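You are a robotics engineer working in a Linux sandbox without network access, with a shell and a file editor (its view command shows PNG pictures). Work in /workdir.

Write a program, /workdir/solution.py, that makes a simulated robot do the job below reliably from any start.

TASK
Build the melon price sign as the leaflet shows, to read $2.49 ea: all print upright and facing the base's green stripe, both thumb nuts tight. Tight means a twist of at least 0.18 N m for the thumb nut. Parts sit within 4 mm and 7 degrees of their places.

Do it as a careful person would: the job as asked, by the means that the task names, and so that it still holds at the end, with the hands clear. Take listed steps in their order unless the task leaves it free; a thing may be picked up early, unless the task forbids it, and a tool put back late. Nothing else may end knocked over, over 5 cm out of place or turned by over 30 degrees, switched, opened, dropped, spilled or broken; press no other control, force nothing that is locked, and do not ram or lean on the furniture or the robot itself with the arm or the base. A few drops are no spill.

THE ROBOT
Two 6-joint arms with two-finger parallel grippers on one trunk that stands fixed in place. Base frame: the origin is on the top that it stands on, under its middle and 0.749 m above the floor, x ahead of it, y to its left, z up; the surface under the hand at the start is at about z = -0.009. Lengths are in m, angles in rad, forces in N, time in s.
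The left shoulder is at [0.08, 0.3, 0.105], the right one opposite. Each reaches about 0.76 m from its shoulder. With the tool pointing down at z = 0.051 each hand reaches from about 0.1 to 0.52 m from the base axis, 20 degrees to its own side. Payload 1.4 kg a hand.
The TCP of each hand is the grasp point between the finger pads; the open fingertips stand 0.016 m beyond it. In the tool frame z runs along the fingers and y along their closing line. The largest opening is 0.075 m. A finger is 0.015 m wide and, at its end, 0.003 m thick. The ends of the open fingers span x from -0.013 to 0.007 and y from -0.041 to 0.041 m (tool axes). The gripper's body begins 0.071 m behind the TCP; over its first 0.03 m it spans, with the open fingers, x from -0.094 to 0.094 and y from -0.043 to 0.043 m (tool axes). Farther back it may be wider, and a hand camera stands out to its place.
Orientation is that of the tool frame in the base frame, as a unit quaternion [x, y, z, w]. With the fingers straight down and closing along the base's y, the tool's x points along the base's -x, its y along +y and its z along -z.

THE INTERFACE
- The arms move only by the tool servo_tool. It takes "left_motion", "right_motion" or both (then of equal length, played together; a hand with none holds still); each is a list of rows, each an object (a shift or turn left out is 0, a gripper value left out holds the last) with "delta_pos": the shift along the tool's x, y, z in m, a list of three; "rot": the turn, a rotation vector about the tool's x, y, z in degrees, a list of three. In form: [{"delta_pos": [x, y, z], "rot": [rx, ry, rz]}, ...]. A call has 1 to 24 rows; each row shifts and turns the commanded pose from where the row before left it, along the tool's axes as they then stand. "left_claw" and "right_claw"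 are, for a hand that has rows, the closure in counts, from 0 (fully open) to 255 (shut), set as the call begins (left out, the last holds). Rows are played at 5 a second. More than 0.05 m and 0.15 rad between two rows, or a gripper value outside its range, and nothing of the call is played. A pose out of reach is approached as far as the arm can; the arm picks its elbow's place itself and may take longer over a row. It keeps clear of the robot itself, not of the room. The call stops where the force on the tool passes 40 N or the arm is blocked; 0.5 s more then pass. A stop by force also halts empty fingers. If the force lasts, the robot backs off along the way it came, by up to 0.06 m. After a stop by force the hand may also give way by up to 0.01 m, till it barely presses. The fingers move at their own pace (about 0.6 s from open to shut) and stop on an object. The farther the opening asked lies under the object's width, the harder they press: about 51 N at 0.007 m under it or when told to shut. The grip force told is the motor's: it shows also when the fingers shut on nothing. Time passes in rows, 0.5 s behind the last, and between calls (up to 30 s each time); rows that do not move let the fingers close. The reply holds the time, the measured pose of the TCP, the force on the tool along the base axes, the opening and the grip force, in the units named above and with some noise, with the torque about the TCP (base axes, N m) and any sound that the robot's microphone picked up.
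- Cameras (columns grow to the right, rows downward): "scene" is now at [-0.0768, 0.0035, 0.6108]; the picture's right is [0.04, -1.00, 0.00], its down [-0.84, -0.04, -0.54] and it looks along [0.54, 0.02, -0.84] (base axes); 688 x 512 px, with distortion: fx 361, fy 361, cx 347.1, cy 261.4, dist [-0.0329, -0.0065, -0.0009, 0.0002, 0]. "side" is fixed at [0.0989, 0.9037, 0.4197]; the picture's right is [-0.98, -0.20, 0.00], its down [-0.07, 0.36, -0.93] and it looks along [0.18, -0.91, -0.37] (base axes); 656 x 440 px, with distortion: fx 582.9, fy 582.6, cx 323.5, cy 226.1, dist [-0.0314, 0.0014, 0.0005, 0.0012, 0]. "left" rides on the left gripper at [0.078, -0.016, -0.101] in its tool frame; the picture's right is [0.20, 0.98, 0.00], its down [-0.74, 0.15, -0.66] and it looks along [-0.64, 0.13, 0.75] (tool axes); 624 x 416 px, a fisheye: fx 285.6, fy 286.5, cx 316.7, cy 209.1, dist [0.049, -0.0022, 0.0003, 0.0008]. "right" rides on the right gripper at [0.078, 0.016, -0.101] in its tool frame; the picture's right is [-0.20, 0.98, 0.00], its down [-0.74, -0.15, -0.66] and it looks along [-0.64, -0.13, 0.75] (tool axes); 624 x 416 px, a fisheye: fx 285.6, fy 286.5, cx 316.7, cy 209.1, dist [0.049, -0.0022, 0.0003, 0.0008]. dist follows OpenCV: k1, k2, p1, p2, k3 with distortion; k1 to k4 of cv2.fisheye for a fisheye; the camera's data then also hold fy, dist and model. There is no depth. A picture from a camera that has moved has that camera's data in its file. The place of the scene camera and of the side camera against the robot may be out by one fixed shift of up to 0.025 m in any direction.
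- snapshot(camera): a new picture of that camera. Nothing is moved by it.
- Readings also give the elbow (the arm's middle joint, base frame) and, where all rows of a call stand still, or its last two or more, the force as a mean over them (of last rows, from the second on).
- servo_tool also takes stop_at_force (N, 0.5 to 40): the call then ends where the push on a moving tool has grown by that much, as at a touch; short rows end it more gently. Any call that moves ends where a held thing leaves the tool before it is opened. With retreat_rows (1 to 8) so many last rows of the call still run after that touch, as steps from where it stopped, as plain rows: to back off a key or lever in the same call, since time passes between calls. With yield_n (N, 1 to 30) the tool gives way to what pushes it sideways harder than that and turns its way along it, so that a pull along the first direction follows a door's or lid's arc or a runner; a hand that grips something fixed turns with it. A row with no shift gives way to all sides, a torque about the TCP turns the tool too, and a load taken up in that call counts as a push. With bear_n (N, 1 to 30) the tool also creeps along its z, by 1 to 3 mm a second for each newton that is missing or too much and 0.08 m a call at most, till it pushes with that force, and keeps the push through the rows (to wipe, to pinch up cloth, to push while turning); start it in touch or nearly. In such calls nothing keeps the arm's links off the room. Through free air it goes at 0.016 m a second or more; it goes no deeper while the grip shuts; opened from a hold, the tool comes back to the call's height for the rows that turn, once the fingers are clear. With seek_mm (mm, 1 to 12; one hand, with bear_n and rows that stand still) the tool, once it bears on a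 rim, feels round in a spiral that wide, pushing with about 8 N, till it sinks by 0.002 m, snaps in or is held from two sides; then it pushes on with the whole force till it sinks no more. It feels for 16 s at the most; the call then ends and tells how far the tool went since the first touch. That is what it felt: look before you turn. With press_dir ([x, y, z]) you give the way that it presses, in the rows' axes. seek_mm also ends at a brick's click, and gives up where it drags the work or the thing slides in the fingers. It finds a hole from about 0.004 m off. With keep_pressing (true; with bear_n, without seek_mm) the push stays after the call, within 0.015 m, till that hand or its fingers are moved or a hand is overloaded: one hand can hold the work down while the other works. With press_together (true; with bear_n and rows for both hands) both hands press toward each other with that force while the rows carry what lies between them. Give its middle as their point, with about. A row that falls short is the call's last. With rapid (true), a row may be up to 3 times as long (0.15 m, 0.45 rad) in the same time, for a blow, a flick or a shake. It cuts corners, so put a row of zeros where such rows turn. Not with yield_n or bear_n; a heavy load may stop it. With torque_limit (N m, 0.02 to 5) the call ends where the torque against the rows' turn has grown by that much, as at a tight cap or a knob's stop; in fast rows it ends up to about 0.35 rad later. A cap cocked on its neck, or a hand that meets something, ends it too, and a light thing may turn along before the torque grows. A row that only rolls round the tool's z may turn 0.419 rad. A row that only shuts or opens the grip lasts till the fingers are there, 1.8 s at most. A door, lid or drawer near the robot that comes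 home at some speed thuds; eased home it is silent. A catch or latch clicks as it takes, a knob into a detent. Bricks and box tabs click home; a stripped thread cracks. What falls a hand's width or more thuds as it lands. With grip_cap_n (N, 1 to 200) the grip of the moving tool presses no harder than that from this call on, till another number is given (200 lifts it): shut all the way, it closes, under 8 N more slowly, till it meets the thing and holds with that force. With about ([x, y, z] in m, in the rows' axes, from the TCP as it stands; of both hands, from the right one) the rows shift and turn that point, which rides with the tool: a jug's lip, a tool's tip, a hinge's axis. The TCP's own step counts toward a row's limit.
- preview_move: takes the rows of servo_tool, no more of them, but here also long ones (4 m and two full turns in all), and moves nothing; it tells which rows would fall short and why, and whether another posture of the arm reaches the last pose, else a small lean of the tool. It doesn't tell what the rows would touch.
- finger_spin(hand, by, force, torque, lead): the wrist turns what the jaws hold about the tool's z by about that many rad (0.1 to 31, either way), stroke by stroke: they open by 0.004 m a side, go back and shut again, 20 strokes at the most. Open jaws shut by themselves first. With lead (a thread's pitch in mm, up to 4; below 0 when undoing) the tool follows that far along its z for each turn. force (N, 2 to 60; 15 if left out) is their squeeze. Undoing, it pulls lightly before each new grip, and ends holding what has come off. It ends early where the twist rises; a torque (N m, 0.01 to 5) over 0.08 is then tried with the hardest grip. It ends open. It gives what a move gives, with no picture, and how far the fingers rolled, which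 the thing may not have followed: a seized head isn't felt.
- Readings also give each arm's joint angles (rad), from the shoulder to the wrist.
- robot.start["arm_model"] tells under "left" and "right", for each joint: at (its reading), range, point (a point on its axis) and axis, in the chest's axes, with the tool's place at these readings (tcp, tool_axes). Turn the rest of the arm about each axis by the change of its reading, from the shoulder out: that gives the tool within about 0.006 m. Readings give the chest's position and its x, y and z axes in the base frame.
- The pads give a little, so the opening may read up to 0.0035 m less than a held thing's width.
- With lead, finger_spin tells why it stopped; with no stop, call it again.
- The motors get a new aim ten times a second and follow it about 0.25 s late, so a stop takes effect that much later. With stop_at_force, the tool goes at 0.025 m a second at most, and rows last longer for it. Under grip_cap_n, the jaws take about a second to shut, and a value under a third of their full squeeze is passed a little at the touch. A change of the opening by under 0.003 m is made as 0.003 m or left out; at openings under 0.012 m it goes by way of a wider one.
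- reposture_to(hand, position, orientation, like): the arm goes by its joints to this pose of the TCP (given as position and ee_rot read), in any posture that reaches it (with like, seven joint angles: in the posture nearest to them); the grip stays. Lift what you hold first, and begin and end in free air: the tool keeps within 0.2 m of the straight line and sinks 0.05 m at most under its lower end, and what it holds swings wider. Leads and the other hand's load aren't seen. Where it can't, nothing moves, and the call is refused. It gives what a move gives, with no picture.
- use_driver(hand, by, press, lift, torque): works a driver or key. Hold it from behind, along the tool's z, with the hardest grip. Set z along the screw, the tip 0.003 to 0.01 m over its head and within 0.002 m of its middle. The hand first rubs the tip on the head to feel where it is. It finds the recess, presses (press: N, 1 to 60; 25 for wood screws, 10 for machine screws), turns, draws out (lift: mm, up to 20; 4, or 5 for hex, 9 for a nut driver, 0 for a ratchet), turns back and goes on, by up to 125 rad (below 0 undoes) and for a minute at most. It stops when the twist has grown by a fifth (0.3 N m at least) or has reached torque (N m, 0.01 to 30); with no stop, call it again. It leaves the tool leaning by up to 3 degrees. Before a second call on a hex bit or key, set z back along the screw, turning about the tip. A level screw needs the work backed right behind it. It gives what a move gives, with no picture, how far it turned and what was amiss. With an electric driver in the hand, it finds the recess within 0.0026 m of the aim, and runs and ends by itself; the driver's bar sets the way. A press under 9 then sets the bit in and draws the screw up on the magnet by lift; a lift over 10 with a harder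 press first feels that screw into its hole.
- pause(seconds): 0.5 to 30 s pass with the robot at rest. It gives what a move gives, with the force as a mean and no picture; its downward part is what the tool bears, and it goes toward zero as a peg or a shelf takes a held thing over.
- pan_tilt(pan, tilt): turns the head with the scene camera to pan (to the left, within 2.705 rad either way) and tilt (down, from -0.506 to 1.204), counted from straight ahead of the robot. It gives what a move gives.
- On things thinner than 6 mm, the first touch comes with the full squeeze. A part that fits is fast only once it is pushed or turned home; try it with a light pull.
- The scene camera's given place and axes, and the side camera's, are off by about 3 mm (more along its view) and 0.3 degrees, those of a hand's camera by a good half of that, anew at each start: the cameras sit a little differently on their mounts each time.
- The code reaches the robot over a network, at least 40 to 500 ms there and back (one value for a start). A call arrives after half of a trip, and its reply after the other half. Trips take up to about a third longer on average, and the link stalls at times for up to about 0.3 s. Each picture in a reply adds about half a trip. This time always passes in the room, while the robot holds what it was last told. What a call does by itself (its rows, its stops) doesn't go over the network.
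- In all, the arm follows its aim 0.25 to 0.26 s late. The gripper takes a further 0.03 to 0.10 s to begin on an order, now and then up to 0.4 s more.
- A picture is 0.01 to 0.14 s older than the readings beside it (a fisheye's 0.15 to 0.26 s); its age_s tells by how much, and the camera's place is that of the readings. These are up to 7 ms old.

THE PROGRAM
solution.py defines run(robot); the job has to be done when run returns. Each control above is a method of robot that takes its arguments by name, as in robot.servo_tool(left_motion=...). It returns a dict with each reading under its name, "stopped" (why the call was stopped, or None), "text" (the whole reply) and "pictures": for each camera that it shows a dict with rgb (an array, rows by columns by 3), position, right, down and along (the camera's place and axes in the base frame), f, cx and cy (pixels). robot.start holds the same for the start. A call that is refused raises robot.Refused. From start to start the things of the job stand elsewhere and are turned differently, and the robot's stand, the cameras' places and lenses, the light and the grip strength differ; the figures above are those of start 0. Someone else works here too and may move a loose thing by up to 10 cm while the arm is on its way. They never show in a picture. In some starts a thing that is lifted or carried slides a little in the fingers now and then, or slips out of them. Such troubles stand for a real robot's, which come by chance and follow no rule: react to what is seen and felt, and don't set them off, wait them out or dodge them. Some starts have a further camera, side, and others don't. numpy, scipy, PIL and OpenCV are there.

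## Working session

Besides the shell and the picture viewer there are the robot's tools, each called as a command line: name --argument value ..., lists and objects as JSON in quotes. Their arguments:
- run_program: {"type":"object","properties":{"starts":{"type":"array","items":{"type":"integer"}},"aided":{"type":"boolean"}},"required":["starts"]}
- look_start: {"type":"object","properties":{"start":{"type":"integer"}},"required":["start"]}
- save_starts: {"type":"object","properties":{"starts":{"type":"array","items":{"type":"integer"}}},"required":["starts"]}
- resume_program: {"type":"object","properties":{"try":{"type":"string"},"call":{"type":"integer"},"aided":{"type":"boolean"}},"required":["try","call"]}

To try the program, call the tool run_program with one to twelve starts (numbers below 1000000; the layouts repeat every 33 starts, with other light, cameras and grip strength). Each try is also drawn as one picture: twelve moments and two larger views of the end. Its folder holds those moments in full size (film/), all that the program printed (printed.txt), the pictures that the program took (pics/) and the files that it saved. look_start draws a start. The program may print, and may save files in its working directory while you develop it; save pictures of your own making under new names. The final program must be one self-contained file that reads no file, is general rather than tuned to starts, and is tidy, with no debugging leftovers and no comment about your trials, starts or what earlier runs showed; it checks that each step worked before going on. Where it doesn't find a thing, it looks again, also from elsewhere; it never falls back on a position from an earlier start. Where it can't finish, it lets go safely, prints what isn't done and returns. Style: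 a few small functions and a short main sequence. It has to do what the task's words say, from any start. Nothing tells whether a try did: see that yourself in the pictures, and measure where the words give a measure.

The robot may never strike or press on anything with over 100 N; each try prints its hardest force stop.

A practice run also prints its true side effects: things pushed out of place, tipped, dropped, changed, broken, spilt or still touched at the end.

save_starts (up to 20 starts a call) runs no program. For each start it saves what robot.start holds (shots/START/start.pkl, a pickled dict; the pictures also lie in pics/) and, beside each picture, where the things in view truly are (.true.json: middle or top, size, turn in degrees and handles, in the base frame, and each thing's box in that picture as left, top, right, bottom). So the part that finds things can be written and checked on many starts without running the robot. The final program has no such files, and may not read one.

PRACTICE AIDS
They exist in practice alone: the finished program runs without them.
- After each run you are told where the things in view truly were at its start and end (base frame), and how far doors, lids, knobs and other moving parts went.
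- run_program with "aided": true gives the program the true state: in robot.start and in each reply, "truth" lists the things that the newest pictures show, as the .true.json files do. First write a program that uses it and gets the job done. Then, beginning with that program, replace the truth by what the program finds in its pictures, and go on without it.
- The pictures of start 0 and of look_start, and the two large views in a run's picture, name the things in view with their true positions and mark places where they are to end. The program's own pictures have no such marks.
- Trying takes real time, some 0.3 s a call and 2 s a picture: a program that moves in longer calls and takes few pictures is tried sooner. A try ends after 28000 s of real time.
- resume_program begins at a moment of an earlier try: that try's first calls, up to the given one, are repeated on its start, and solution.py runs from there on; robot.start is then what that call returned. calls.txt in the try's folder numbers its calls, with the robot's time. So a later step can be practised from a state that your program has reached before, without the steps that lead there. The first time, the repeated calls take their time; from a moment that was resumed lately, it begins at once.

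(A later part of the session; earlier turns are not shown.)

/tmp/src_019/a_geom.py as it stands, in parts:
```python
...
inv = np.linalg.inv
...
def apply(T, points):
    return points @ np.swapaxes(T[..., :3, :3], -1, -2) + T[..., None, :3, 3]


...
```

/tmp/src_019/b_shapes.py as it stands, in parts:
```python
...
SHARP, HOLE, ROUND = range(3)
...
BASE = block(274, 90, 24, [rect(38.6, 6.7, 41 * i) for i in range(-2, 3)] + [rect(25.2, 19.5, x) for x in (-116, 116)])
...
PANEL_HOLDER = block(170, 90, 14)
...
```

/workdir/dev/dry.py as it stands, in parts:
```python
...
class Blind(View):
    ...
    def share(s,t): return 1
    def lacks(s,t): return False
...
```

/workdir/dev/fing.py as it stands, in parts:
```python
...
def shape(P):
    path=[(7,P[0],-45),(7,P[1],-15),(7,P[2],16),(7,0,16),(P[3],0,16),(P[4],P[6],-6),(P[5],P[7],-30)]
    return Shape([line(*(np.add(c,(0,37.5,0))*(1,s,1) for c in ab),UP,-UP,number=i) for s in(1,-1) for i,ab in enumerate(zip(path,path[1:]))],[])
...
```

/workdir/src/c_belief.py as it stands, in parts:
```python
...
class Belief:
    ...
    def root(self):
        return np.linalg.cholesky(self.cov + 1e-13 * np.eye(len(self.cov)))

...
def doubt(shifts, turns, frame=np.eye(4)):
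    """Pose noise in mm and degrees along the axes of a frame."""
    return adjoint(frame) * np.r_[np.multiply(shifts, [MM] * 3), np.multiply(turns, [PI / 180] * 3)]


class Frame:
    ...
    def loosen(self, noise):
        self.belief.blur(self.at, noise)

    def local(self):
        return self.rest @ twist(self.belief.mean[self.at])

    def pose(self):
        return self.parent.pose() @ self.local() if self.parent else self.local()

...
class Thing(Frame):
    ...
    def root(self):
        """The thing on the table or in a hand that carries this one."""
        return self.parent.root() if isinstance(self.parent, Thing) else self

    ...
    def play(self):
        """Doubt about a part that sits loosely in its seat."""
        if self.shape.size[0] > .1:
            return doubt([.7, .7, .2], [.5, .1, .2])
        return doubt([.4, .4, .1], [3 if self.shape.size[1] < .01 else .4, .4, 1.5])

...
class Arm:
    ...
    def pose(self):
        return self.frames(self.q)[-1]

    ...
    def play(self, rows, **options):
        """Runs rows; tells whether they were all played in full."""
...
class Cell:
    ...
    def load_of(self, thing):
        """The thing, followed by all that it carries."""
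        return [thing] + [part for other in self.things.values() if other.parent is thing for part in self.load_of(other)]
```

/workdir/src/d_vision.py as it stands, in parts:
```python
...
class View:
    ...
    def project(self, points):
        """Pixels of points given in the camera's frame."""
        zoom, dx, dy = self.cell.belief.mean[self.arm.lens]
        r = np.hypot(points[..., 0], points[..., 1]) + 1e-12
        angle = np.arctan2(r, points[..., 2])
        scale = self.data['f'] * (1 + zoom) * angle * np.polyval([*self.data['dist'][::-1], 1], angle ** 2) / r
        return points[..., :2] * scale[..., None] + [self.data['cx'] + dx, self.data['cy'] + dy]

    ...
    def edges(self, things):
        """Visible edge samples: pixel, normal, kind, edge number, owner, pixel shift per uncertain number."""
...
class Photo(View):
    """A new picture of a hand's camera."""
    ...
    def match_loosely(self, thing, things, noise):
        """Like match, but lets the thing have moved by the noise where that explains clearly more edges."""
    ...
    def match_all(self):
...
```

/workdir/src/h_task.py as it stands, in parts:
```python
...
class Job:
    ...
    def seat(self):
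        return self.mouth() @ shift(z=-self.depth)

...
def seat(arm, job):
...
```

run_program --starts '[101,104,105,107,114,110,111,112,113,115,116,117]'

```text
start 101: the program ran to its end; ended at 5130 s after 3653 calls; force stops 0; side effects: none; picture: runs/023_start101/film.png
truly, at the start (base frame, m): sign base middle [0.339, -0.183, 0.009], turned -81.0 degrees; nine tile middle [0.226, 0.177, 0.037], turned -101.0 degrees; dollar tile middle [0.216, 0.124, 0.037], turned -101.0 degrees; two tile middle [0.195, 0.018, 0.037], turned -101.0 degrees; each tile middle [0.284, 0.11, 0.069], turned -101.0 degrees; four tile middle [0.274, 0.057, 0.069], turned -101.0 degrees; grooved post middle [0.435, 0.137, 0.085], turned -70.0 degrees; grooved post middle [0.456, 0.081, 0.085], turned -70.0 degrees; origin strip middle [0.174, -0.426, 0.006], turned -113.0 degrees; name panel middle [0.373, -0.544, 0.025], turned -81.0 degrees; cross bar middle [0.486, -0.55, 0.003], turned -72.0 degrees; melon topper middle [0.509, -0.061, 0.034], turned -70.0 degrees; star topper middle [0.48, 0.016, 0.046], turned -70.0 degrees; thumb nut middle [0.449, -0.266, 0.005], turned -50.0 degrees; thumb nut middle [0.175, -0.169, 0.005], turned 71.0 degrees; five tile middle [0.295, 0.163, 0.069], turned -101.0 degrees
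truly, at the end (base frame, m): sign base middle [0.339, -0.183, 0.009], turned -81.0 degrees; nine tile middle [0.345, -0.224, 0.043], turned -81.0 degrees; dollar tile middle [0.326, -0.102, 0.043], turned -81.0 degrees; two tile middle [0.332, -0.143, 0.043], turned -81.0 degrees; each tile middle [0.384, -0.29, 0.024], turned -167.0 degrees; four tile middle [0.339, -0.183, 0.043], turned -81.0 degrees; grooved post middle [0.356, -0.298, 0.085], turned 99.0 degrees; grooved post middle [0.321, -0.069, 0.085], turned -81.0 degrees; origin strip middle [0.339, -0.183, 0.087], turned -81.0 degrees; name panel middle [0.339, -0.183, 0.12], turned -81.0 degrees; cross bar middle [0.338, -0.182, 0.15], turned 98.0 degrees; melon topper middle [0.136, -0.102, -0.001], turned -109.0 degrees; star topper middle [0.481, 0.015, 0.046], turned -68.0 degrees; thumb nut middle [0.357, -0.301, 0.164], turned -179.0 degrees; thumb nut middle [0.321, -0.066, 0.164], turned 92.0 degrees; five tile middle [0.295, 0.163, 0.069], turned -101.0 degrees
post 2: the post 2 is caught on the way to its seat
post 2: the post 2 does not go in
post 2: the post 2 does not go in
post 2: the post 2 does not go in
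post 2: the post 2 does not go in
post 2: the post 2 does not go in
post 2: the post 2 does not go in
post 2: the post 2 does not go in
melon topper: the melon topper is caught on the way to its seat
melon topper: the melon topper is caught on the way to its seat
melon topper: the melon topper is caught on the way to its seat
melon topper: the melon topper is caught on the way to its seat
melon topper: the melon topper is caught on the way to its seat
melon topper: the melon topper is caught on the way to its seat
melon topper: the melon topper is caught on the way to its seat
melon topper: the melon topper is caught on the way to its seat
melon topper: the melon topper is caught on the way to its seat
melon topper: the melon topper is caught on the way to its seat
Not done (the melon topper is caught on the way to its seat): melon topper, star topper

start 104: the program ran to its end; ended at 2563 s after 1657 calls; force stops 0; side effects: none; picture: runs/023_start104/film.png
truly, at the start (base frame, m): sign base middle [0.137, 0.021, 0.003], turned -93.0 degrees; nine tile middle [0.199, 0.401, 0.031], turned -100.0 degrees; dollar tile middle [0.19, 0.348, 0.031], turned -100.0 degrees; two tile middle [0.172, 0.241, 0.031], turned -100.0 degrees; each tile middle [0.259, 0.336, 0.063], turned -100.0 degrees; four tile middle [0.25, 0.283, 0.063], turned -100.0 degrees; grooved post middle [0.381, 0.257, 0.079], turned -87.0 degrees; grooved post middle [0.384, 0.197, 0.079], turned -87.0 degrees; origin strip middle [0.272, -0.203, 0.008], turned -72.0 degrees; name panel middle [0.319, -0.188, 0.018], turned -72.0 degrees; cross bar middle [0.407, -0.244, -0.003], turned -88.0 degrees; melon topper middle [0.391, 0.046, 0.028], turned -87.0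 degrees; star topper middle [0.388, 0.128, 0.039], turned -87.0 degrees; thumb nut middle [0.289, 0.082, -0.002], turned -76.0 degrees; thumb nut middle [0.285, -0.383, -0.002], turned 121.0 degrees; three tile middle [0.241, 0.23, 0.063], turned -100.0 degrees
truly, at the end (base frame, m): sign base middle [0.137, 0.021, 0.003], turned -93.0 degrees; nine tile middle [0.135, -0.019, 0.037], turned -93.0 degrees; dollar tile middle [0.142, 0.103, 0.037], turned -93.0 degrees; two tile middle [0.139, 0.062, 0.037], turned -93.0 degrees; each tile middle [0.132, -0.06, 0.037], turned -94.0 degrees; four tile middle [0.137, 0.022, 0.037], turned -93.0 degrees; grooved post middle [0.13, -0.094, 0.079], turned 87.0 degrees; grooved post middle [0.144, 0.137, 0.079], turned -94.0 degrees; origin strip middle [0.137, 0.021, 0.081], turned -93.0 degrees; name panel middle [0.323, -0.187, 0.018], turned -72.0 degrees; cross bar middle [0.407, -0.244, -0.003], turned -88.0 degrees; melon topper middle [0.391, 0.046, 0.028], turned -87.0 degrees; star topper middle [0.387, 0.128, 0.039], turned -87.0 degrees; thumb nut middle [0.289, 0.082, -0.002], turned -76.0 degrees; thumb nut middle [0.285, -0.383, -0.002], turned 121.0 degrees; three tile middle [0.241, 0.23, 0.063], turned -100.0 degrees
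name panel: the name panel is not where it was
name panel: the name panel is not where it was
name panel: not found: base
name panel: not found: base
name panel: the name panel is not where it was
name panel: the name panel is not where it was
name panel: the name panel is not where it was
name panel: the name panel is not where it was
name panel: the name panel is not where it was
name panel: the name panel is not where it was
Not done (the name panel is not where it was): name panel, cross bar, nut 1, nut 2, melon topper, star topper

start 105: the program ran to its end; ended at 2352 s after 1829 calls; force stops 0; side effects: none; picture: runs/023_start105/film.png
truly, at the start (base frame, m): sign base middle [0.257, -0.052, 0.006], turned 93.0 degrees; nine tile middle [0.162, 0.329, 0.034], turned -88.0 degrees; dollar tile middle [0.163, 0.276, 0.034], turned -88.0 degrees; two tile middle [0.166, 0.168, 0.034], turned -88.0 degrees; each tile middle [0.233, 0.277, 0.066], turned -88.0 degrees; four tile middle [0.235, 0.223, 0.066], turned -88.0 degrees; grooved post middle [0.418, 0.285, 0.082], turned -96.0 degrees; grooved post middle [0.412, 0.226, 0.082], turned -96.0 degrees; origin strip middle [0.166, -0.395, 0.011], turned -88.0 degrees; name panel middle [0.216, -0.394, 0.022], turned -88.0 degrees; cross bar middle [0.341, -0.417, 0.0], turned 86.0 degrees; melon topper middle [0.397, 0.074, 0.031], turned -96.0 degrees; star topper middle [0.405, 0.156, 0.043], turned -96.0 degrees; thumb nut middle [0.427, -0.116, 0.002], turned 128.0 degrees; thumb nut middle [0.114, -0.147, 0.002], turned -100.0 degrees; post holder middle [0.408, 0.184, 0.006], turned -96.0 degrees
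truly, at the end (base frame, m): sign base middle [0.257, -0.052, 0.006], turned 93.0 degrees; nine tile middle [0.254, -0.011, 0.04], turned 93.0 degrees; dollar tile middle [0.261, -0.133, 0.04], turned 93.0 degrees; two tile middle [0.259, -0.093, 0.04], turned 93.0 degrees; each tile middle [0.252, 0.03, 0.04], turned 93.0 degrees; four tile middle [0.257, -0.052, 0.04], turned 93.0 degrees; grooved post middle [0.263, -0.167, 0.082], turned 93.0 degrees; grooved post middle [0.25, 0.063, 0.082], turned -87.0 degrees; origin strip middle [0.257, -0.052, 0.084], turned 93.0 degrees; name panel middle [0.257, -0.052, 0.117], turned 93.0 degrees; cross bar middle [0.256, -0.053, 0.147], turned -87.0 degrees; melon topper middle [0.258, -0.097, 0.166], turned 93.0 degrees; star topper middle [0.253, -0.007, 0.178], turned 92.0 degrees; thumb nut middle [0.25, 0.066, 0.161], turned 119.0 degrees; thumb nut middle [0.263, -0.17, 0.161], turned -88.0 degrees; five tile middle [0.232, 0.331, 0.066], turned -88.0 degrees
The sign is built.

start 107: the program ran to its end; ended at 2432 s after 2036 calls; force stops 0; side effects: none; picture: runs/023_start107/film.png
truly, at the start (base frame, m): sign base middle [0.257, -0.149, 0.006], turned -87.0 degrees; nine tile middle [0.222, 0.219, 0.034], turned -91.0 degrees; dollar tile middle [0.221, 0.165, 0.034], turned -91.0 degrees; two tile middle [0.219, 0.057, 0.034], turned -91.0 degrees; each tile middle [0.291, 0.164, 0.066], turned -91.0 degrees; four tile middle [0.29, 0.11, 0.066], turned -91.0 degrees; grooved post middle [0.384, 0.15, 0.082], turned -89.0 degrees; grooved post middle [0.385, 0.09, 0.082], turned -89.0 degrees; origin strip middle [0.23, -0.484, 0.011], turned -127.0 degrees;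 name panel middle [0.27, -0.514, 0.022], turned -127.0 degrees; cross bar middle [0.406, -0.38, 0.0], turned -87.0 degrees; melon topper middle [0.388, -0.062, 0.031], turned -89.0 degrees; star topper middle [0.386, 0.02, 0.043], turned -89.0 degrees; thumb nut middle [0.375, -0.147, 0.002], turned 75.0 degrees; thumb nut middle [0.118, -0.124, 0.002], turned -83.0 degrees; five tile middle [0.292, 0.218, 0.066], turned -91.0 degrees
truly, at the end (base frame, m): sign base middle [0.257, -0.149, 0.006], turned -87.0 degrees; nine tile middle [0.259, -0.189, 0.04], turned -87.0 degrees; dollar tile middle [0.253, -0.066, 0.04], turned -87.0 degrees; two tile middle [0.255, -0.108, 0.04], turned -87.0 degrees; each tile middle [0.261, -0.23, 0.04], turned -87.0 degrees; four tile middle [0.257, -0.148, 0.04], turned -87.0 degrees; grooved post middle [0.263, -0.264, 0.082], turned 92.0 degrees; grooved post middle [0.251, -0.033, 0.082], turned -88.0 degrees; origin strip middle [0.257, -0.148, 0.084], turned -87.0 degrees; name panel middle [0.257, -0.148, 0.117], turned -87.0 degrees; cross bar middle [0.257, -0.148, 0.147], turned 93.0 degrees; melon topper middle [0.255, -0.103, 0.166], turned -88.0 degrees; star topper middle [0.26, -0.193, 0.178], turned -86.0 degrees; thumb nut middle [0.263, -0.267, 0.161], turned -29.0 degrees; thumb nut middle [0.251, -0.03, 0.161], turned -74.0 degrees; five tile middle [0.292, 0.218, 0.066], turned -91.0 degrees
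star topper: the star topper sticks
The sign is built.

start 114: the program ran to its end; ended at 3417 s after 2389 calls; force stops 0; side effects: none; picture: runs/023_start114/film.png
truly, at the start (base frame, m): sign base middle [0.304, -0.096, 0.003], turned -79.0 degrees; nine tile middle [0.214, 0.308, 0.031], turned -95.0 degrees; dollar tile middle [0.209, 0.254, 0.031], turned -95.0 degrees; two tile middle [0.2, 0.147, 0.031], turned -95.0 degrees; each tile middle [0.279, 0.248, 0.063], turned -95.0 degrees; four tile middle [0.274, 0.194, 0.063], turned -95.0 degrees; grooved post middle [0.365, 0.288, 0.079], turned -82.0 degrees; grooved post middle [0.374, 0.228, 0.079], turned -82.0 degrees; origin strip middle [0.626, -0.345, 0.0], turned 82.0 degrees; name panel middle [0.38, -0.395, 0.018], turned -74.0 degrees; cross bar middle [0.167, -0.214, -0.003], turned -88.0 degrees; melon topper middle [0.395, 0.078, 0.028], turned -82.0 degrees; star topper middle [0.384, 0.159, 0.039], turned -82.0 degrees; thumb nut middle [0.247, 0.072, -0.002], turned -156.0 degrees; thumb nut middle [0.128, 0.018, -0.002], turned 86.0 degrees; five tile middle [0.284, 0.302, 0.063], turned -95.0 degrees
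truly, at the end (base frame, m): sign base middle [0.304, -0.096, 0.003], turned -79.0 degrees; nine tile middle [0.312, -0.136, 0.037], turned -79.0 degrees; dollar tile middle [0.289, -0.016, 0.037], turned -79.0 degrees; two tile middle [0.296, -0.055, 0.037], turned -78.0 degrees; each tile middle [0.321, -0.176, 0.037], turned -79.0 degrees; four tile middle [0.305, -0.096, 0.037], turned -79.0 degrees; grooved post middle [0.282, 0.018, 0.079], turned -80.0 degrees; grooved post middle [0.327, -0.209, 0.079], turned 100.0 degrees; origin strip middle [0.305, -0.096, 0.081], turned -79.0 degrees; name panel middle [0.304, -0.096, 0.113], turned -79.0 degrees; cross bar middle [0.304, -0.095, 0.144], turned 101.0 degrees; melon topper middle [0.295, -0.05, 0.163], turned -79.0 degrees; star topper middle [0.382, 0.159, 0.039], turned -80.0 degrees; thumb nut middle [0.328, -0.212, 0.157], turned -109.0 degrees; thumb nut middle [0.281, 0.021, 0.157], turned 43.0 degrees; five tile middle [0.284, 0.302, 0.063], turned -95.0 degrees
nut 2: the nut 2 sticks
melon topper: the melon topper sticks
star topper: the star topper is not where it was
star topper: the star topper is not where it was
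star topper: the star topper is not where it was
star topper: the star topper is not where it was
star topper: the star topper is not where it was
star topper: the star topper is not where it was
star topper: the star topper is not where it was
star topper: the star topper is not where it was
star topper: the star topper is not where it was
star topper: the star topper is not where it was
Not done (the star topper is not where it was): star topper

start 110: the program ran to its end; ended at 2630 s after 2094 calls; force stops 0; side effects: none; picture: runs/023_start110/film.png
truly, at the start (base frame, m): sign base middle [0.303, -0.214, 0.012], turned 8.0 degrees; nine tile middle [0.236, 0.186, 0.04], turned -129.0 degrees; dollar tile middle [0.201, 0.145, 0.04], turned -129.0 degrees; two tile middle [0.133, 0.061, 0.04], turned -129.0 degrees; each tile middle [0.256, 0.1, 0.072], turned -129.0 degrees; four tile middle [0.221, 0.059, 0.072], turned -129.0 degrees; grooved post middle [0.487, 0.108, 0.088], turned -92.0 degrees; grooved post middle [0.486, 0.048, 0.088], turned -92.0 degrees; origin strip middle [0.174, -0.415, 0.009], turned -94.0 degrees; name panel middle [0.337, -0.424, 0.028], turned -54.0 degrees; cross bar middle [0.5, -0.586, 0.006], turned 107.0 degrees; melon topper middle [0.481, -0.104, 0.037], turned -92.0 degrees; star topper middle [0.484, -0.022, 0.049], turned -92.0 degrees; thumb nut middle [0.088, -0.472, 0.008], turned 95.0 degrees; thumb nut middle [0.466, -0.322, 0.008], turned 162.0 degrees; five tile middle [0.29, 0.142, 0.072], turned -129.0 degrees
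truly, at the end (base frame, m): sign base middle [0.303, -0.214, 0.012], turned 8.0 degrees; nine tile middle [0.344, -0.208, 0.046], turned 8.0 degrees; dollar tile middle [0.222, -0.226, 0.046], turned 8.0 degrees; two tile middle [0.263, -0.22, 0.046], turned 8.0 degrees; each tile middle [0.384, -0.202, 0.046], turned 8.0 degrees; four tile middle [0.303, -0.214, 0.046], turned 8.0 degrees; grooved post middle [0.418, -0.198, 0.088], turned -173.0 degrees; grooved post middle [0.189, -0.231, 0.088], turned 8.0 degrees; origin strip middle [0.304, -0.215, 0.09], turned 8.0 degrees; name panel middle [0.303, -0.215, 0.123], turned 8.0 degrees; cross bar middle [0.302, -0.214, 0.153], turned -171.0 degrees; melon topper middle [0.259, -0.223, 0.172], turned 9.0 degrees; star topper middle [0.347, -0.207, 0.183], turned 9.0 degrees; thumb nut middle [0.421, -0.197, 0.166], turned -132.0 degrees; thumb nut middle [0.186, -0.232, 0.166], turned -100.0 degrees; five tile middle [0.29, 0.142, 0.072], turned -129.0 degrees
post 2: the left arm is held back
The sign is built.

start 111: the program ran to its end; ended at 5451 s after 3800 calls; force stops 0; side effects: sign star is still touched; picture: runs/023_start111/film.png
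truly, at the start (base frame, m): sign base middle [0.291, -0.228, 0.006], turned 97.0 degrees; nine tile middle [0.134, 0.13, 0.034], turned -81.0 degrees; dollar tile middle [0.143, 0.077, 0.034], turned -81.0 degrees; two tile middle [0.161, -0.029, 0.034], turned -81.0 degrees; each tile middle [0.212, 0.089, 0.066], turned -81.0 degrees; four tile middle [0.221, 0.035, 0.066], turned -81.0 degrees; grooved post middle [0.351, 0.207, 0.082], turned -77.0 degrees; grooved post middle [0.364, 0.148, 0.082], turned -77.0 degrees; origin strip middle [0.156, -0.477, 0.003], turned -127.0 degrees; name panel middle [0.336, -0.538, 0.021], turned -91.0 degrees; cross bar middle [0.421, -0.517, 0.0], turned 83.0 degrees; melon topper middle [0.398, 0.0, 0.031], turned -77.0 degrees; star topper middle [0.38, 0.08, 0.042], turned -77.0 degrees; thumb nut middle [0.166, -0.319, 0.001], turned 46.0 degrees; thumb nut middle [0.161, -0.25, 0.001], turned 97.0 degrees; leaflet middle [0.625, -0.283, 0.127], turned -100.0 degrees
truly, at the end (base frame, m): sign base middle [0.291, -0.228, 0.006], turned 97.0 degrees; nine tile middle [0.286, -0.188, 0.04], turned 96.0 degrees; dollar tile middle [0.3, -0.31, 0.04], turned 97.0 degrees; two tile middle [0.295, -0.269, 0.04], turned 97.0 degrees; each tile middle [0.281, -0.147, 0.04], turned 97.0 degrees; four tile middle [0.291, -0.228, 0.04], turned 97.0 degrees; grooved post middle [0.277, -0.113, 0.082], turned -85.0 degrees; grooved post middle [0.304, -0.344, 0.082], turned 96.0 degrees; origin strip middle [0.291, -0.228, 0.084], turned 97.0 degrees; name panel middle [0.291, -0.228, 0.116], turned 97.0 degrees; cross bar middle [0.29, -0.229, 0.147], turned -83.0 degrees; melon topper middle [0.294, -0.274, 0.166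], turned 97.0 degrees; star topper middle [0.285, -0.185, 0.191], turned 97.0 degrees; thumb nut middle [0.304, -0.346, 0.16], turned -147.0 degrees; thumb nut middle [0.277, -0.11, 0.16], turned 106.0 degrees; three tile middle [0.23, -0.018, 0.066], turned -81.0 degrees
cross bar: stopped in row 10 (right hand): the held thing left the tool; the commanded pose is now the measured one
nut 1: the base is not where it was
nut 1: the base is not where it was
nut 1: the base is not where it was
nut 1: the base is not where it was
nut 1: the base is not where it was
melon topper: the base is not where it was
star topper: the star topper does not go in
star topper: the star topper does not go in
star topper: the star topper does not go in
star topper: the star topper does not go in
star topper: the star topper does not go in
star topper: the star topper does not go in
star topper: the star topper does not go in
star topper: the star topper does not go in
star topper: the star topper is caught on the way to its seat
star topper: the star topper does not go in
Not done (the star topper does not go in): star topper
The left hand stays where it is: no room to put down the star topper

start 112: the program ran to its end; ended at 2416 s after 1901 calls; force stops 0; side effects: none; picture: runs/023_start112/film.png
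truly, at the start (base frame, m): sign base middle [0.415, -0.235, 0.003], turned -143.0 degrees; nine tile middle [0.111, -0.041, 0.031], turned -45.0 degrees; dollar tile middle [0.149, -0.079, 0.031], turned -45.0 degrees; two tile middle [0.225, -0.156, 0.031], turned -45.0 degrees; each tile middle [0.199, -0.03, 0.063], turned -45.0 degrees; four tile middle [0.237, -0.068, 0.063], turned -45.0 degrees; grooved post middle [0.175, 0.168, 0.079], turned -39.0 degrees; grooved post middle [0.221, 0.13, 0.079], turned -39.0 degrees; origin strip middle [0.351, -0.51, 0.0], turned -29.0 degrees; name panel middle [0.528, -0.408, 0.019], turned -65.0 degrees; cross bar middle [0.61, -0.389, -0.003], turned -53.0 degrees; melon topper middle [0.34, 0.035, 0.028], turned -39.0 degrees; star topper middle [0.276, 0.086, 0.04], turned -39.0 degrees; thumb nut middle [0.71, -0.317, -0.001], turned 8.0 degrees; thumb nut middle [0.289, -0.21, -0.001], turned 20.0 degrees; panel holder middle [0.505, -0.419, -0.002], turned -65.0 degrees
truly, at the end (base frame, m): sign base middle [0.415, -0.235, 0.003], turned -143.0 degrees; nine tile middle [0.382, -0.259, 0.037], turned -143.0 degrees; dollar tile middle [0.48, -0.185, 0.037], turned -143.0 degrees; two tile middle [0.448, -0.21, 0.037], turned -143.0 degrees; each tile middle [0.35, -0.284, 0.037], turned -143.0 degrees; four tile middle [0.415, -0.235, 0.037], turned -143.0 degrees; grooved post middle [0.507, -0.165, 0.079], turned -144.0 degrees; grooved post middle [0.322, -0.305, 0.079], turned 36.0 degrees; origin strip middle [0.414, -0.235, 0.081], turned -143.0 degrees; name panel middle [0.415, -0.234, 0.114], turned -143.0 degrees; cross bar middle [0.416, -0.234, 0.144], turned 37.0 degrees; melon topper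 middle [0.452, -0.207, 0.163], turned -142.0 degrees; star topper middle [0.38, -0.261, 0.175], turned -143.0 degrees; thumb nut middle [0.32, -0.306, 0.158], turned -59.0 degrees; thumb nut middle [0.51, -0.163, 0.158], turned -27.0 degrees; three tile middle [0.275, -0.107, 0.063], turned -45.0 degrees
The sign is built.

start 113: the program ran to its end; ended at 4431 s after 2907 calls; force stops 0; side effects: sign melon is still touched; picture: runs/023_start113/film.png
truly, at the start (base frame, m): sign base middle [0.213, -0.231, 0.007], turned 74.0 degrees; nine tile middle [0.142, 0.154, 0.035], turned -70.0 degrees; dollar tile middle [0.16, 0.103, 0.035], turned -70.0 degrees; two tile middle [0.197, 0.001, 0.035], turned -70.0 degrees; each tile middle [0.226, 0.127, 0.067], turned -70.0 degrees; four tile middle [0.244, 0.076, 0.067], turned -70.0 degrees; grooved post middle [0.419, 0.146, 0.083], turned -89.0 degrees; grooved post middle [0.42, 0.086, 0.083], turned -89.0 degrees; origin strip middle [0.461, -0.357, 0.004], turned 101.0 degrees; name panel middle [0.245, -0.514, 0.022], turned -87.0 degrees; cross bar middle [0.477, -0.616, 0.001], turned 123.0 degrees; melon topper middle [0.422, -0.066, 0.032], turned -89.0 degrees; star topper middle [0.421, 0.016, 0.043], turned -89.0 degrees; thumb nut middle [0.402, -0.36, 0.002], turned 94.0 degrees; thumb nut middle [0.506, -0.038, 0.002], turned 21.0 degrees; five tile middle [0.208, 0.178, 0.067], turned -70.0 degrees
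truly, at the end (base frame, m): sign base middle [0.213, -0.231, 0.007], turned 74.0 degrees; nine tile middle [0.224, -0.191, 0.041], turned 74.0 degrees; dollar tile middle [0.192, -0.309, 0.041], turned 74.0 degrees; two tile middle [0.202, -0.27, 0.041], turned 74.0 degrees; each tile middle [0.236, -0.151, 0.041], turned 74.0 degrees; four tile middle [0.213, -0.23, 0.041], turned 74.0 degrees; grooved post middle [0.245, -0.119, 0.083], turned -106.0 degrees; grooved post middle [0.183, -0.342, 0.083], turned 74.0 degrees; origin strip middle [0.214, -0.231, 0.085], turned 74.0 degrees; name panel middle [0.214, -0.232, 0.117], turned 74.0 degrees; cross bar middle [0.214, -0.23, 0.148], turned -105.0 degrees; melon topper middle [0.318, -0.001, 0.349], turned 112.0 degrees; star topper middle [0.42, 0.015, 0.043], turned -89.0 degrees; thumb nut middle [0.183, -0.346, 0.161], turned 121.0 degrees; thumb nut middle [0.247, -0.117, 0.161], turned 5.0 degrees; five tile middle [0.207, 0.177, 0.067], turned -70.0 degrees
melon topper: the melon topper is caught on the way to its seat
melon topper: the melon topper is not between the fingers
melon topper: the melon topper is not between the fingers
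melon topper: the melon topper is not between the fingers
melon topper: the melon topper is not between the fingers
melon topper: the melon topper is not between the fingers
melon topper: the melon topper is not between the fingers
melon topper: the melon topper is not between the fingers
melon topper: the melon topper is not between the fingers
melon topper: the melon topper is not between the fingers
Not done (the melon topper is not between the fingers): melon topper, star topper
The right hand stays where it is: no room to put down the melon topper

start 115: the program ran to its end; ended at 4112 s after 2735 calls; force stops 0; side effects: none; picture: runs/023_start115/film.png
truly, at the start (base frame, m): sign base middle [0.279, -0.222, 0.003], turned -87.0 degrees; nine tile middle [0.092, 0.137, 0.031], turned -69.0 degrees; dollar tile middle [0.11, 0.086, 0.031], turned -69.0 degrees; two tile middle [0.148, -0.015, 0.031], turned -69.0 degrees; each tile middle [0.176, 0.111, 0.063], turned -69.0 degrees; four tile middle [0.195, 0.06, 0.063], turned -69.0 degrees; grooved post middle [0.381, 0.171, 0.079], turned -82.0 degrees; grooved post middle [0.39, 0.112, 0.079], turned -82.0 degrees; origin strip middle [0.219, -0.525, 0.008], turned -113.0 degrees; name panel middle [0.265, -0.544, 0.019], turned -113.0 degrees; cross bar middle [0.433, -0.637, -0.003], turned -98.0 degrees; melon topper middle [0.412, -0.038, 0.028], turned -82.0 degrees; star topper middle [0.4, 0.043, 0.04], turned -82.0 degrees; thumb nut middle [0.19, -0.362, -0.001], turned -127.0 degrees; thumb nut middle [0.154, -0.217, -0.001], turned 132.0 degrees; leaflet middle [0.605, -0.284, 0.124], turned -92.0 degrees
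truly, at the end (base frame, m): sign base middle [0.279, -0.222, 0.003], turned -87.0 degrees; nine tile middle [0.281, -0.263, 0.037], turned -87.0 degrees; dollar tile middle [0.275, -0.14, 0.037], turned -88.0 degrees; two tile middle [0.277, -0.181, 0.037], turned -87.0 degrees; each tile middle [0.283, -0.304, 0.037], turned -87.0 degrees; four tile middle [0.279, -0.222, 0.037], turned -87.0 degrees; grooved post middle [0.273, -0.106, 0.079], turned -88.0 degrees; grooved post middle [0.284, -0.338, 0.079], turned 92.0 degrees; origin strip middle [0.279, -0.222, 0.081], turned -87.0 degrees; name panel middle [0.279, -0.222, 0.114], turned -87.0 degrees; cross bar middle [0.279, -0.221, 0.144], turned 93.0 degrees; melon topper middle [0.277, -0.176, 0.163], turned -87.0 degrees; star topper middle [0.399, 0.04, 0.04], turned -80.0 degrees; thumb nut middle [0.273, -0.103, 0.158], turned -24.0 degrees; thumb nut middle [0.284, -0.341, 0.158], turned -31.0 degrees; five tile middle [0.157, 0.161, 0.063], turned -69.0 degrees
name panel: the name panel is not where it was
star topper: the star topper is not where it was
star topper: not found: base
star topper: not found: base
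star topper: not found: base
star topper: not found: base
star topper: not found: base
star topper: not found: base
star topper: not found: base
star topper: not found: base
star topper: the star topper is not where it was
Not done (the star topper is not where it was): star topper

start 116: the program ran to its end; ended at 3305 s after 2497 calls; force stops 0; side effects: none; picture: runs/023_start116/film.png
truly, at the start (base frame, m): sign base middle [0.252, -0.051, 0.011], turned 85.0 degrees; nine tile middle [0.235, 0.316, 0.039], turned -95.0 degrees; dollar tile middle [0.23, 0.262, 0.039], turned -95.0 degrees; two tile middle [0.22, 0.154, 0.039], turned -95.0 degrees; each tile middle [0.299, 0.255, 0.071], turned -95.0 degrees; four tile middle [0.294, 0.201, 0.071], turned -95.0 degrees; grooved post middle [0.463, 0.272, 0.087], turned -98.0 degrees; grooved post middle [0.454, 0.213, 0.087], turned -98.0 degrees; origin strip middle [0.281, -0.249, 0.008], turned 171.0 degrees; name panel middle [0.239, -0.422, 0.027], turned -120.0 degrees; cross bar middle [0.509, -0.421, 0.005], turned -171.0 degrees; melon topper middle [0.431, 0.062, 0.036], turned -98.0 degrees; star topper middle [0.444, 0.144, 0.048], turned -98.0 degrees; thumb nut middle [0.373, -0.086, 0.007], turned 53.0 degrees; thumb nut middle [0.336, -0.321, 0.007], turned -52.0 degrees; five tile middle [0.305, 0.309, 0.071], turned -95.0 degrees
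truly, at the end (base frame, m): sign base middle [0.252, -0.051, 0.011], turned 85.0 degrees; nine tile middle [0.255, -0.01, 0.045], turned 85.0 degrees; dollar tile middle [0.245, -0.133, 0.045], turned 85.0 degrees; two tile middle [0.248, -0.092, 0.045], turned 85.0 degrees; each tile middle [0.259, 0.031, 0.045], turned 85.0 degrees; four tile middle [0.252, -0.051, 0.045], turned 85.0 degrees; grooved post middle [0.262, 0.065, 0.087], turned -96.0 degrees; grooved post middle [0.242, -0.167, 0.087], turned 85.0 degrees; origin strip middle [0.252, -0.051, 0.089], turned 85.0 degrees; name panel middle [0.252, -0.051, 0.122], turned 85.0 degrees; cross bar middle [0.252, -0.052, 0.152], turned -94.0 degrees; melon topper middle [0.247, -0.097, 0.171], turned 86.0 degrees; star topper middle [0.255, -0.007, 0.182], turned 86.0 degrees; thumb nut middle [0.262, 0.068, 0.165], turned 91.0 degrees; thumb nut middle [0.242, -0.17, 0.165], turned -82.0 degrees; five tile middle [0.304, 0.309, 0.071], turned -95.0 degrees
star topper: the star topper does not go in
star topper: the star topper does not go in
star topper: the star topper does not go in
star topper: the star topper does not go in
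The sign is built.

start 117: the program ran to its end; ended at 3258 s after 2201 calls; force stops 0; side effects: none; picture: runs/023_start117/film.png
truly, at the start (base frame, m): sign base middle [0.251, -0.229, 0.007], turned 60.0 degrees; nine tile middle [0.131, 0.139, 0.035], turned -63.0 degrees; dollar tile middle [0.155, 0.09, 0.035], turned -63.0 degrees; two tile middle [0.204, -0.006, 0.035], turned -63.0 degrees; each tile middle [0.218, 0.122, 0.067], turned -63.0 degrees; four tile middle [0.242, 0.073, 0.067], turned -63.0 degrees; grooved post middle [0.5, 0.056, 0.083], turned -111.0 degrees; grooved post middle [0.478, 0.0, 0.083], turned -111.0 degrees; origin strip middle [0.407, -0.627, 0.004], turned 79.0 degrees; name panel middle [0.175, -0.548, 0.023], turned -102.0 degrees; cross bar middle [0.305, -0.557, 0.001], turned -111.0 degrees; melon topper middle [0.423, -0.141, 0.032], turned -111.0 degrees; star topper middle [0.453, -0.065, 0.044], turned -111.0 degrees; thumb nut middle [0.419, -0.299, 0.003], turned 38.0 degrees; thumb nut middle [0.437, -0.393, 0.003], turned -65.0 degrees; leaflet middle [0.642, -0.262, 0.128], turned -92.0 degrees
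truly, at the end (base frame, m): sign base middle [0.251, -0.229, 0.007], turned 60.0 degrees; nine tile middle [0.272, -0.193, 0.041], turned 59.0 degrees; dollar tile middle [0.209, -0.299, 0.041], turned 60.0 degrees; two tile middle [0.23, -0.265, 0.041], turned 59.0 degrees; each tile middle [0.292, -0.158, 0.041], turned 60.0 degrees; four tile middle [0.25, -0.229, 0.041], turned 59.0 degrees; grooved post middle [0.309, -0.129, 0.083], turned -120.0 degrees; grooved post middle [0.192, -0.329, 0.083], turned 59.0 degrees; origin strip middle [0.251, -0.229, 0.085], turned 60.0 degrees; name panel middle [0.25, -0.229, 0.118], turned 60.0 degrees; cross bar middle [0.25, -0.229, 0.148], turned 60.0 degrees; melon topper middle [0.227, -0.268, 0.167], turned 60.0 degrees; star topper middle [0.271, -0.189, 0.179], turned 60.0 degrees; thumb nut middle [0.311, -0.126, 0.161], turned 2.0 degrees; thumb nut middle [0.191, -0.332, 0.161], turned -9.0 degrees; five tile middle [0.194, 0.17, 0.067], turned -63.0 degrees
nut 1: the nut 1 is not where it was
The sign is built.
```

```bash
cd /workdir && for r in 114:star 115:star 104:name; do echo == $r; grep -m2 -B4 "SETBACK the ${r#*:}.*not where" runs/023_start${r%:*}/log.txt | cut -c1-190; done; cat dev/show.py; cat lg
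```

```text
== 114:star
2521    moved leaflet [16.6 32.1 11.2 33.3] [  8.   -5.9   0.   -0.   -0.  -67.4]
2521   pic 511 l [ 1.   0.8 -0.4] base:15/35
2525   pic 512 l [-0.6 -0.1  0.2] base:16/34 rtopper:10/24
2531   pic 513 l [-0.2  0.   0.1] base:16/36 rtopper:9/27
2531 SETBACK the star topper is not where it was
--
2598 PLAN star topper call 1978 [('left', [0.0, 0.04], -40)] 0.28
2630    moved leaflet [10.8 32.   9.8 32.3] [  5.8  -3.6   0.    0.   -0.  -61.1]
2630   pic 528 l [-0.3  0.2 -0.1] base:15/35 rtopper:9/24
2636   pic 529 l [ 0.4 -0.2  0.1] base:15/34 rtopper:8/24
2636 SETBACK the star topper is not where it was
== 115:star
2190 SITS [ 0.3 -0.3 -9. ] [ 0.3 -0.2 -9.1]
2190 PLAN star topper call 1613 [('left', [-0.015, 0.04], -53)] 0.24
2202   pic 429 l [ 1.1  0.8 -0.9] base:18/32 rtopper:10/24
2207   pic 430 l [ 0.2 -1.   0.7] base:18/32 rtopper:8/24
2207 SETBACK the star topper is not where it was
--
4103    moved leaflet [13.7 22.6 10.4 21.9] [12.3 -3.2  0.  -0.   0.   3.6]
4103   pic 781 l [-0.  -0.1  0.3] base:18/32 rtopper:11/25
4108    moved leaflet [ 7.9 22.9  6.5 23.1] [  6.9  -1.5   0.    0.   -0.  -12. ]
4108   pic 782 l [ 0.4  0.4 -0.2] base:19/32 rtopper:6/24
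4108 SETBACK the star topper is not where it was
== 104:name
 930    moved post holder [ 6.9 10.2  3.8 10.1] [-2.4  3.6  0.   0.  -0.   3.3]
 930    moved nut 1 [5.  9.5 3.3 9.5] [ 5.9  1.4  0.  -0.   0.   3.5]
 930   pic 223 l [-0.5  2.7 -0.4] base:3/5
 933   pic 224 l [ 0.2  0.5 -0.1] mepanel:8/22 base:2/4
 933 SETBACK the name panel is not where it was
--
1002 choose nut 1 2 [87.4 87.4  0. ]
1002 choose nut 2 2 [90.  89.4  0. ]
1002 PLAN name panel call 793 [('left', [-0.045, 0.026], -20)] 0.23
1038   pic 239 l [-0.8  0.2 -0.5] mepanel:6/21 base:5/5
1038 SETBACK the name panel is not where it was
from lib import *
os.system('rm -f /workdir/view/g.png')
# show.py run k cols pics... ; k>2 crops round the tool
run,k,cols=sys.argv[1],int(sys.argv[2]),int(sys.argv[3]);start,S=shots(run);ims=[]
for a in sys.argv[4:]:
    n,*name=a.split(':');h,st,tr,f=S[int(n)-1];cell=thaw(start,st);p=photo_of(cell,h,f)
    if not os.environ.get('PRE'):
        p.match_all()
    im=overlay(p,k)
    if k>2:
        X=p.arm.pose()@[0,0,.035,1] if not name else cell.things[name[0]].pose()@[*(np.array(eval(name[1]))/1000 if len(name)>1 else (0,0,0)),1]
        u=p.pixels(X[None,:3])[0][0]*k;im=cv2.getRectSubPix(im,(560,480),(int(u[0])-.5,int(u[1])-.5))
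    im=im[::-1,::-1].copy();cv2.putText(im,n+h[0],(5,20),0,.7,(255,0,0),2);ims.append(im)
save('g.png',mont(ims,cols))
#!/bin/sh
# lg RUN pattern n [nopic]
grep -A4000 -m1 "$2" /workdir/runs/$1/log.txt | grep -v "${4:-zzzz}" | head -$3 | sed 's/ sd .*//; s/  */ /g' | cut -c1-${W:-150}
```

```bash
cd /workdir/dev && python show.py 023_start114 3 3 "513:star topper:0,0,30" && cp ../view/g.png /tmp/a.png && python show.py 023_start115 3 3 "430:star topper:0,0,30" && cp ../view/g.png /tmp/b.png && python show.py 023_start104 3 3 "224:name panel:0,0,30" && python -c "
import cv2,numpy as np
cv2.imwrite('/workdir/view/g.png',np.hstack([cv2.imread(f)[:,:560] for f in ('/tmp/a.png','/tmp/b.png','/workdir/view/g.png')]))"
```

```text
(no output)
```

View /workdir/view/g.png

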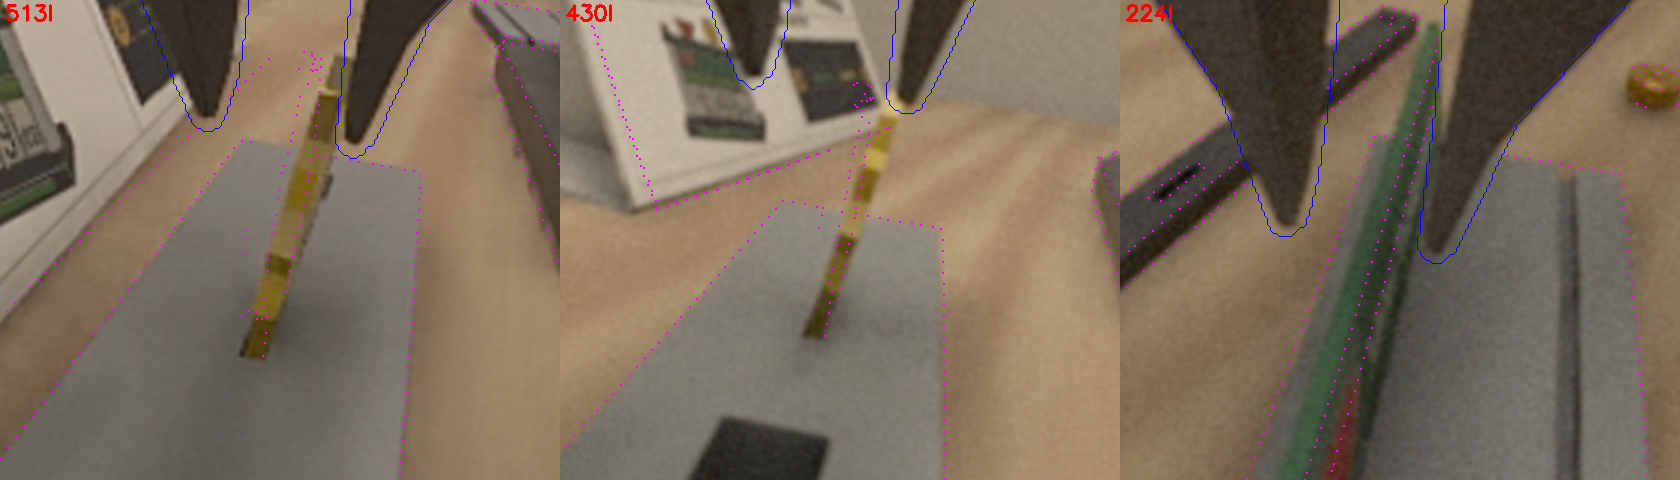

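```bash
cd /workdir && grep -h "choose base" runs/023_start{104,111,115}/log.txt | cut -c1-50 | awk '{printf "%s|",$0}' | sed 's/choose base//g; s/  */ /g'; echo; grep -B3 "SETBACK the base" runs/023_start111/log.txt | cut -c1-150 | head -16; cd dev; python show.py 023_start114 1 3 513 && cp ../view/g.png /tmp/a.png && python show.py 023_start115 1 3 430 439 && python -c "
import cv2,numpy as np
cv2.imwrite('/workdir/view/g.png',np.hstack([cv2.imread('/tmp/a.png')[:,:624],cv2.imread('/workdir/view/g.png')[:,:1248]]))"
```

```text
 69 1 [85.8 0. ]|1002 3 [60.7 60.5 0. ]|1107 3 [0]|1200 2 [0]|1268 2 [0]|1337 3 [0]|1432 2 [0]|1500 2 [0]|1569 2 [0]|1661 2 [0]|1729 3 [61.1 60.5 0. ]|1820 3 [61.9 61.8 0. ]|1933 3 [61.6 61.5 0. ]|2048 2 [0]|2138 2 [0]|2205 3 [62.5 62.5 0. ]|2287 3 [63. 62.5 0. ]|2390 2 [0]|2478 2 [0]|2546 3 [63.2 62.9 0. ]| 75 1 [92.2 0. ]|1443 4 [68.3 67.6 0. ]|1849 4 [63.1 62.6 0. ]|1955 4 [62.2 62. 0. ]|2059 4 [62.7 62.5 0. ]|2162 3 [60.8 60.4 0. ]|2264 3 [60.1 60. 0. ]|3372 4 [64.9 64.9 0. ]|4118 2 [68.5 68.4 0. ]|4711 4 [0]|4802 4 [67.1 67.1 0. ]|5265 2 [65.7 65.5 0. ]| 68 1 [93.4 0. ]|1005 2 [65.6 65.2 0. ]|2271 3 [0]|2358 2 [0]|2428 2 [0]|2498 2 [0]|2585 2 [0]|2654 2 [0]|2724 2 [0]|2811 2 [0]|2880 2 [0]|2950 2 [0]|3035 2 [0]|3104 2 [0]|3173 2 [0]|3259 2 [0]|3329 2 [0]|3398 3 [0]|3485 2 [0]|3554 2 [0]|3624 2 [0]|3710 2 [0]|3779 2 [0]|3848 2 [0]|3934 2 [0]|4003 2 [0]|4073 2 [60.1 60.1 0. ]|
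1769 PLAN nut 1 call 1256 [('right', [-0.001, 0.009], -20)] 1.95
1777   pic 378 r [-0.3 -0.2 -0.6] base:3/9 nut1:26/30
1777    .. [ 0.4  0.6 18.8] [ 0.4  0.6 18.8] [1.3, 1.2, 1.2]
1777 SETBACK the base is not where it was
--
1849 PLAN nut 1 call 1307 [('right', [-0.001, 0.01], -17)] 1.97
1878   pic 394 r [0.1 0.4 0. ] base:4/12 nut1:28/30
1878    .. [ 0.4 -4.  15.3] [ 0.4 -4.  15.3] [1.3, 0.3, 1.5]
1878 SETBACK the base is not where it was
--
1955 PLAN nut 1 call 1358 [('right', [0.0, 0.01], -16)] 1.93
1983   pic 410 r [-0.   0.2 -0. ] base:5/14 nut1:28/30
1983    .. [ 0.3 -2.8 16. ] [ 0.3 -2.8 16. ] [0.0, 0.3, 1.5]
1983 SETBACK the base is not where it was
--
2059 PLAN nut 1 call 1409 [('right', [0.0, 0.01], -16)] 1.81
```

View /workdir/view/g.png

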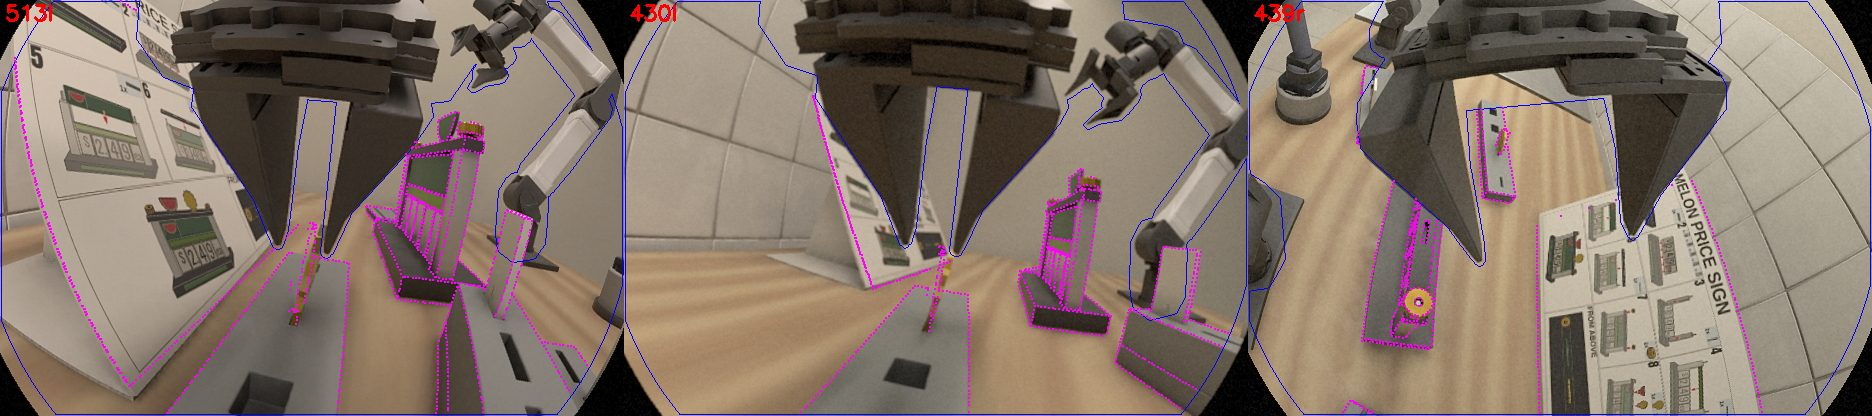

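```bash
cd /workdir && ./ed <<'E'
@@ d sub
            along = self.project(apply(to_camera @ T, edges[:, :3] + edges[:, 3:6])) - pixels
==
            for part in self.cell.load_of(thing)[1:]:
                keep &= (edges[:, 12] != HOLE) | (np.abs(apply(inv(part.pose()), points)) > part.shape.size / [2, 2, 1] + .003).any(1)
            along = self.project(apply(to_camera @ T, edges[:, :3] + edges[:, 3:6])) - pixels
@@ d sub
        return self.expected[thing] > 8 and self.share(thing) < .4
==
        found, expected = (sum(counts[part] for part in self.cell.load_of(thing)) for counts in (self.found, self.expected))
        return expected > 8 and found < .4 * expected
@@ g sub
np.linspace([-.9, 0, .7], [.9, 0, .7], 12)[None] * core[3:])
==
np.linspace([-.9, -.8, .7], [.9, .8, .7], 12)[None] * core[3:])
@@ g sub
    return (found / expected).mean(0) @ [.8, .2], expected[:, 0].sum()
==
    return (found / expected)[:1 if things[0].shape is BASE else None].mean(0) @ [.8, .2], expected[:, 0].sum()
@@ c sub
        """Doubt about a part that sits loosely in its seat."""
        if self.shape.size[0] > .1:
            return doubt([.7, .7, .2], [.5, .1, .2])
==
        """Doubt about a part that sits loosely in its seat, or in its holder."""
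        if self.shape.size[0] > .1:
            return doubt([.7, .7, .2], [3 if self.root().shape is PANEL_HOLDER else .5, .1, .2])
@@ d sub
    photo = Photo(arm).match_all()
    if sought and photo.lacks(sought) and
==
    photo = Photo(arm).match_all()
    if sought and sought.root() is not sought and photo.share(sought) < .7:
        photo.match_loosely(sought, [sought], 2 * sought.play())
    if sought and photo.lacks(sought) and
@@ h sub
    part.homes = [(part.parent, part.local(), 2 * part.play())]
==
    part.homes = [(part.parent, part.local(), 2 * part.play())]
    part.loosen(part.play())
E
W=130 ./lg 023_start101 "PLAN tile ea" 400 "pic\|moved\|down\|push" | grep -v "^ *[0-9]* \.\. " | head -24;  grep -n "PLAN post 2" runs/023_start101/log.txt | head -3
```

```text
 542 PLAN tile ea call 375 [('right', [0.0, 0.054], -20)] 0.30
 569 GRIP 3.90
 574 PLAN tile ea call 397 [('right', [0.0, 0.051], -20)] 0.14
 599 STEP (0,)
 658 SITS [ 0.1 -0. -11.9] [ 0.1 -0.3 -12. ]
 658 PLAN post 1 call 464 [('left', [0.0, 0.095], -25)] 0.18
 658 PLAN post 1 call 464 [('left', [0.0, 0.095], -25)] 0.19
 658 PLAN post 1 call 464 [('left', [0.0, 0.095], -25)] 0.19
 690 GRIP 17.70
 695 PLAN post 1 call 489 [('left', [0.001, 0.095], -25)] 0.12
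 720 STEP (0,)
 794 SITS [ -0. 0.5 -19.3] [ -0. 0.4 -19.2]
 794 PLAN post 2 call 568 [('right', [0.0, 0.095], 45)] 2.36
 828 GRIP 17.70
 832 PLAN post 2 call 596 [('right', [-0.0, 0.09], 45)] 0.11
 862 STEP (0,)
 870 SETBACK the post 2 is caught on the way to its seat
 885 PLAN post 2 call 623 [('right', [-0.001, 0.089], 35)] 0.11
 906 STEP (0,)
1094 SETBACK the post 2 does not go in
1110 PLAN post 2 call 814 [('right', [-0.0, 0.089], 39)] 0.09
1132 STEP (0,)
1318 SETBACK the post 2 does not go in
1403 choose base 3 [74.8 74.4 0. ]
308: 794 PLAN post 2 call 568 [('right', [0.0, 0.095], 45)] 2.36
316: 832 PLAN post 2 call 596 [('right', [-0.0, 0.09], 45)] 0.11
329: 885 PLAN post 2 call 623 [('right', [-0.001, 0.089], 35)] 0.11
```

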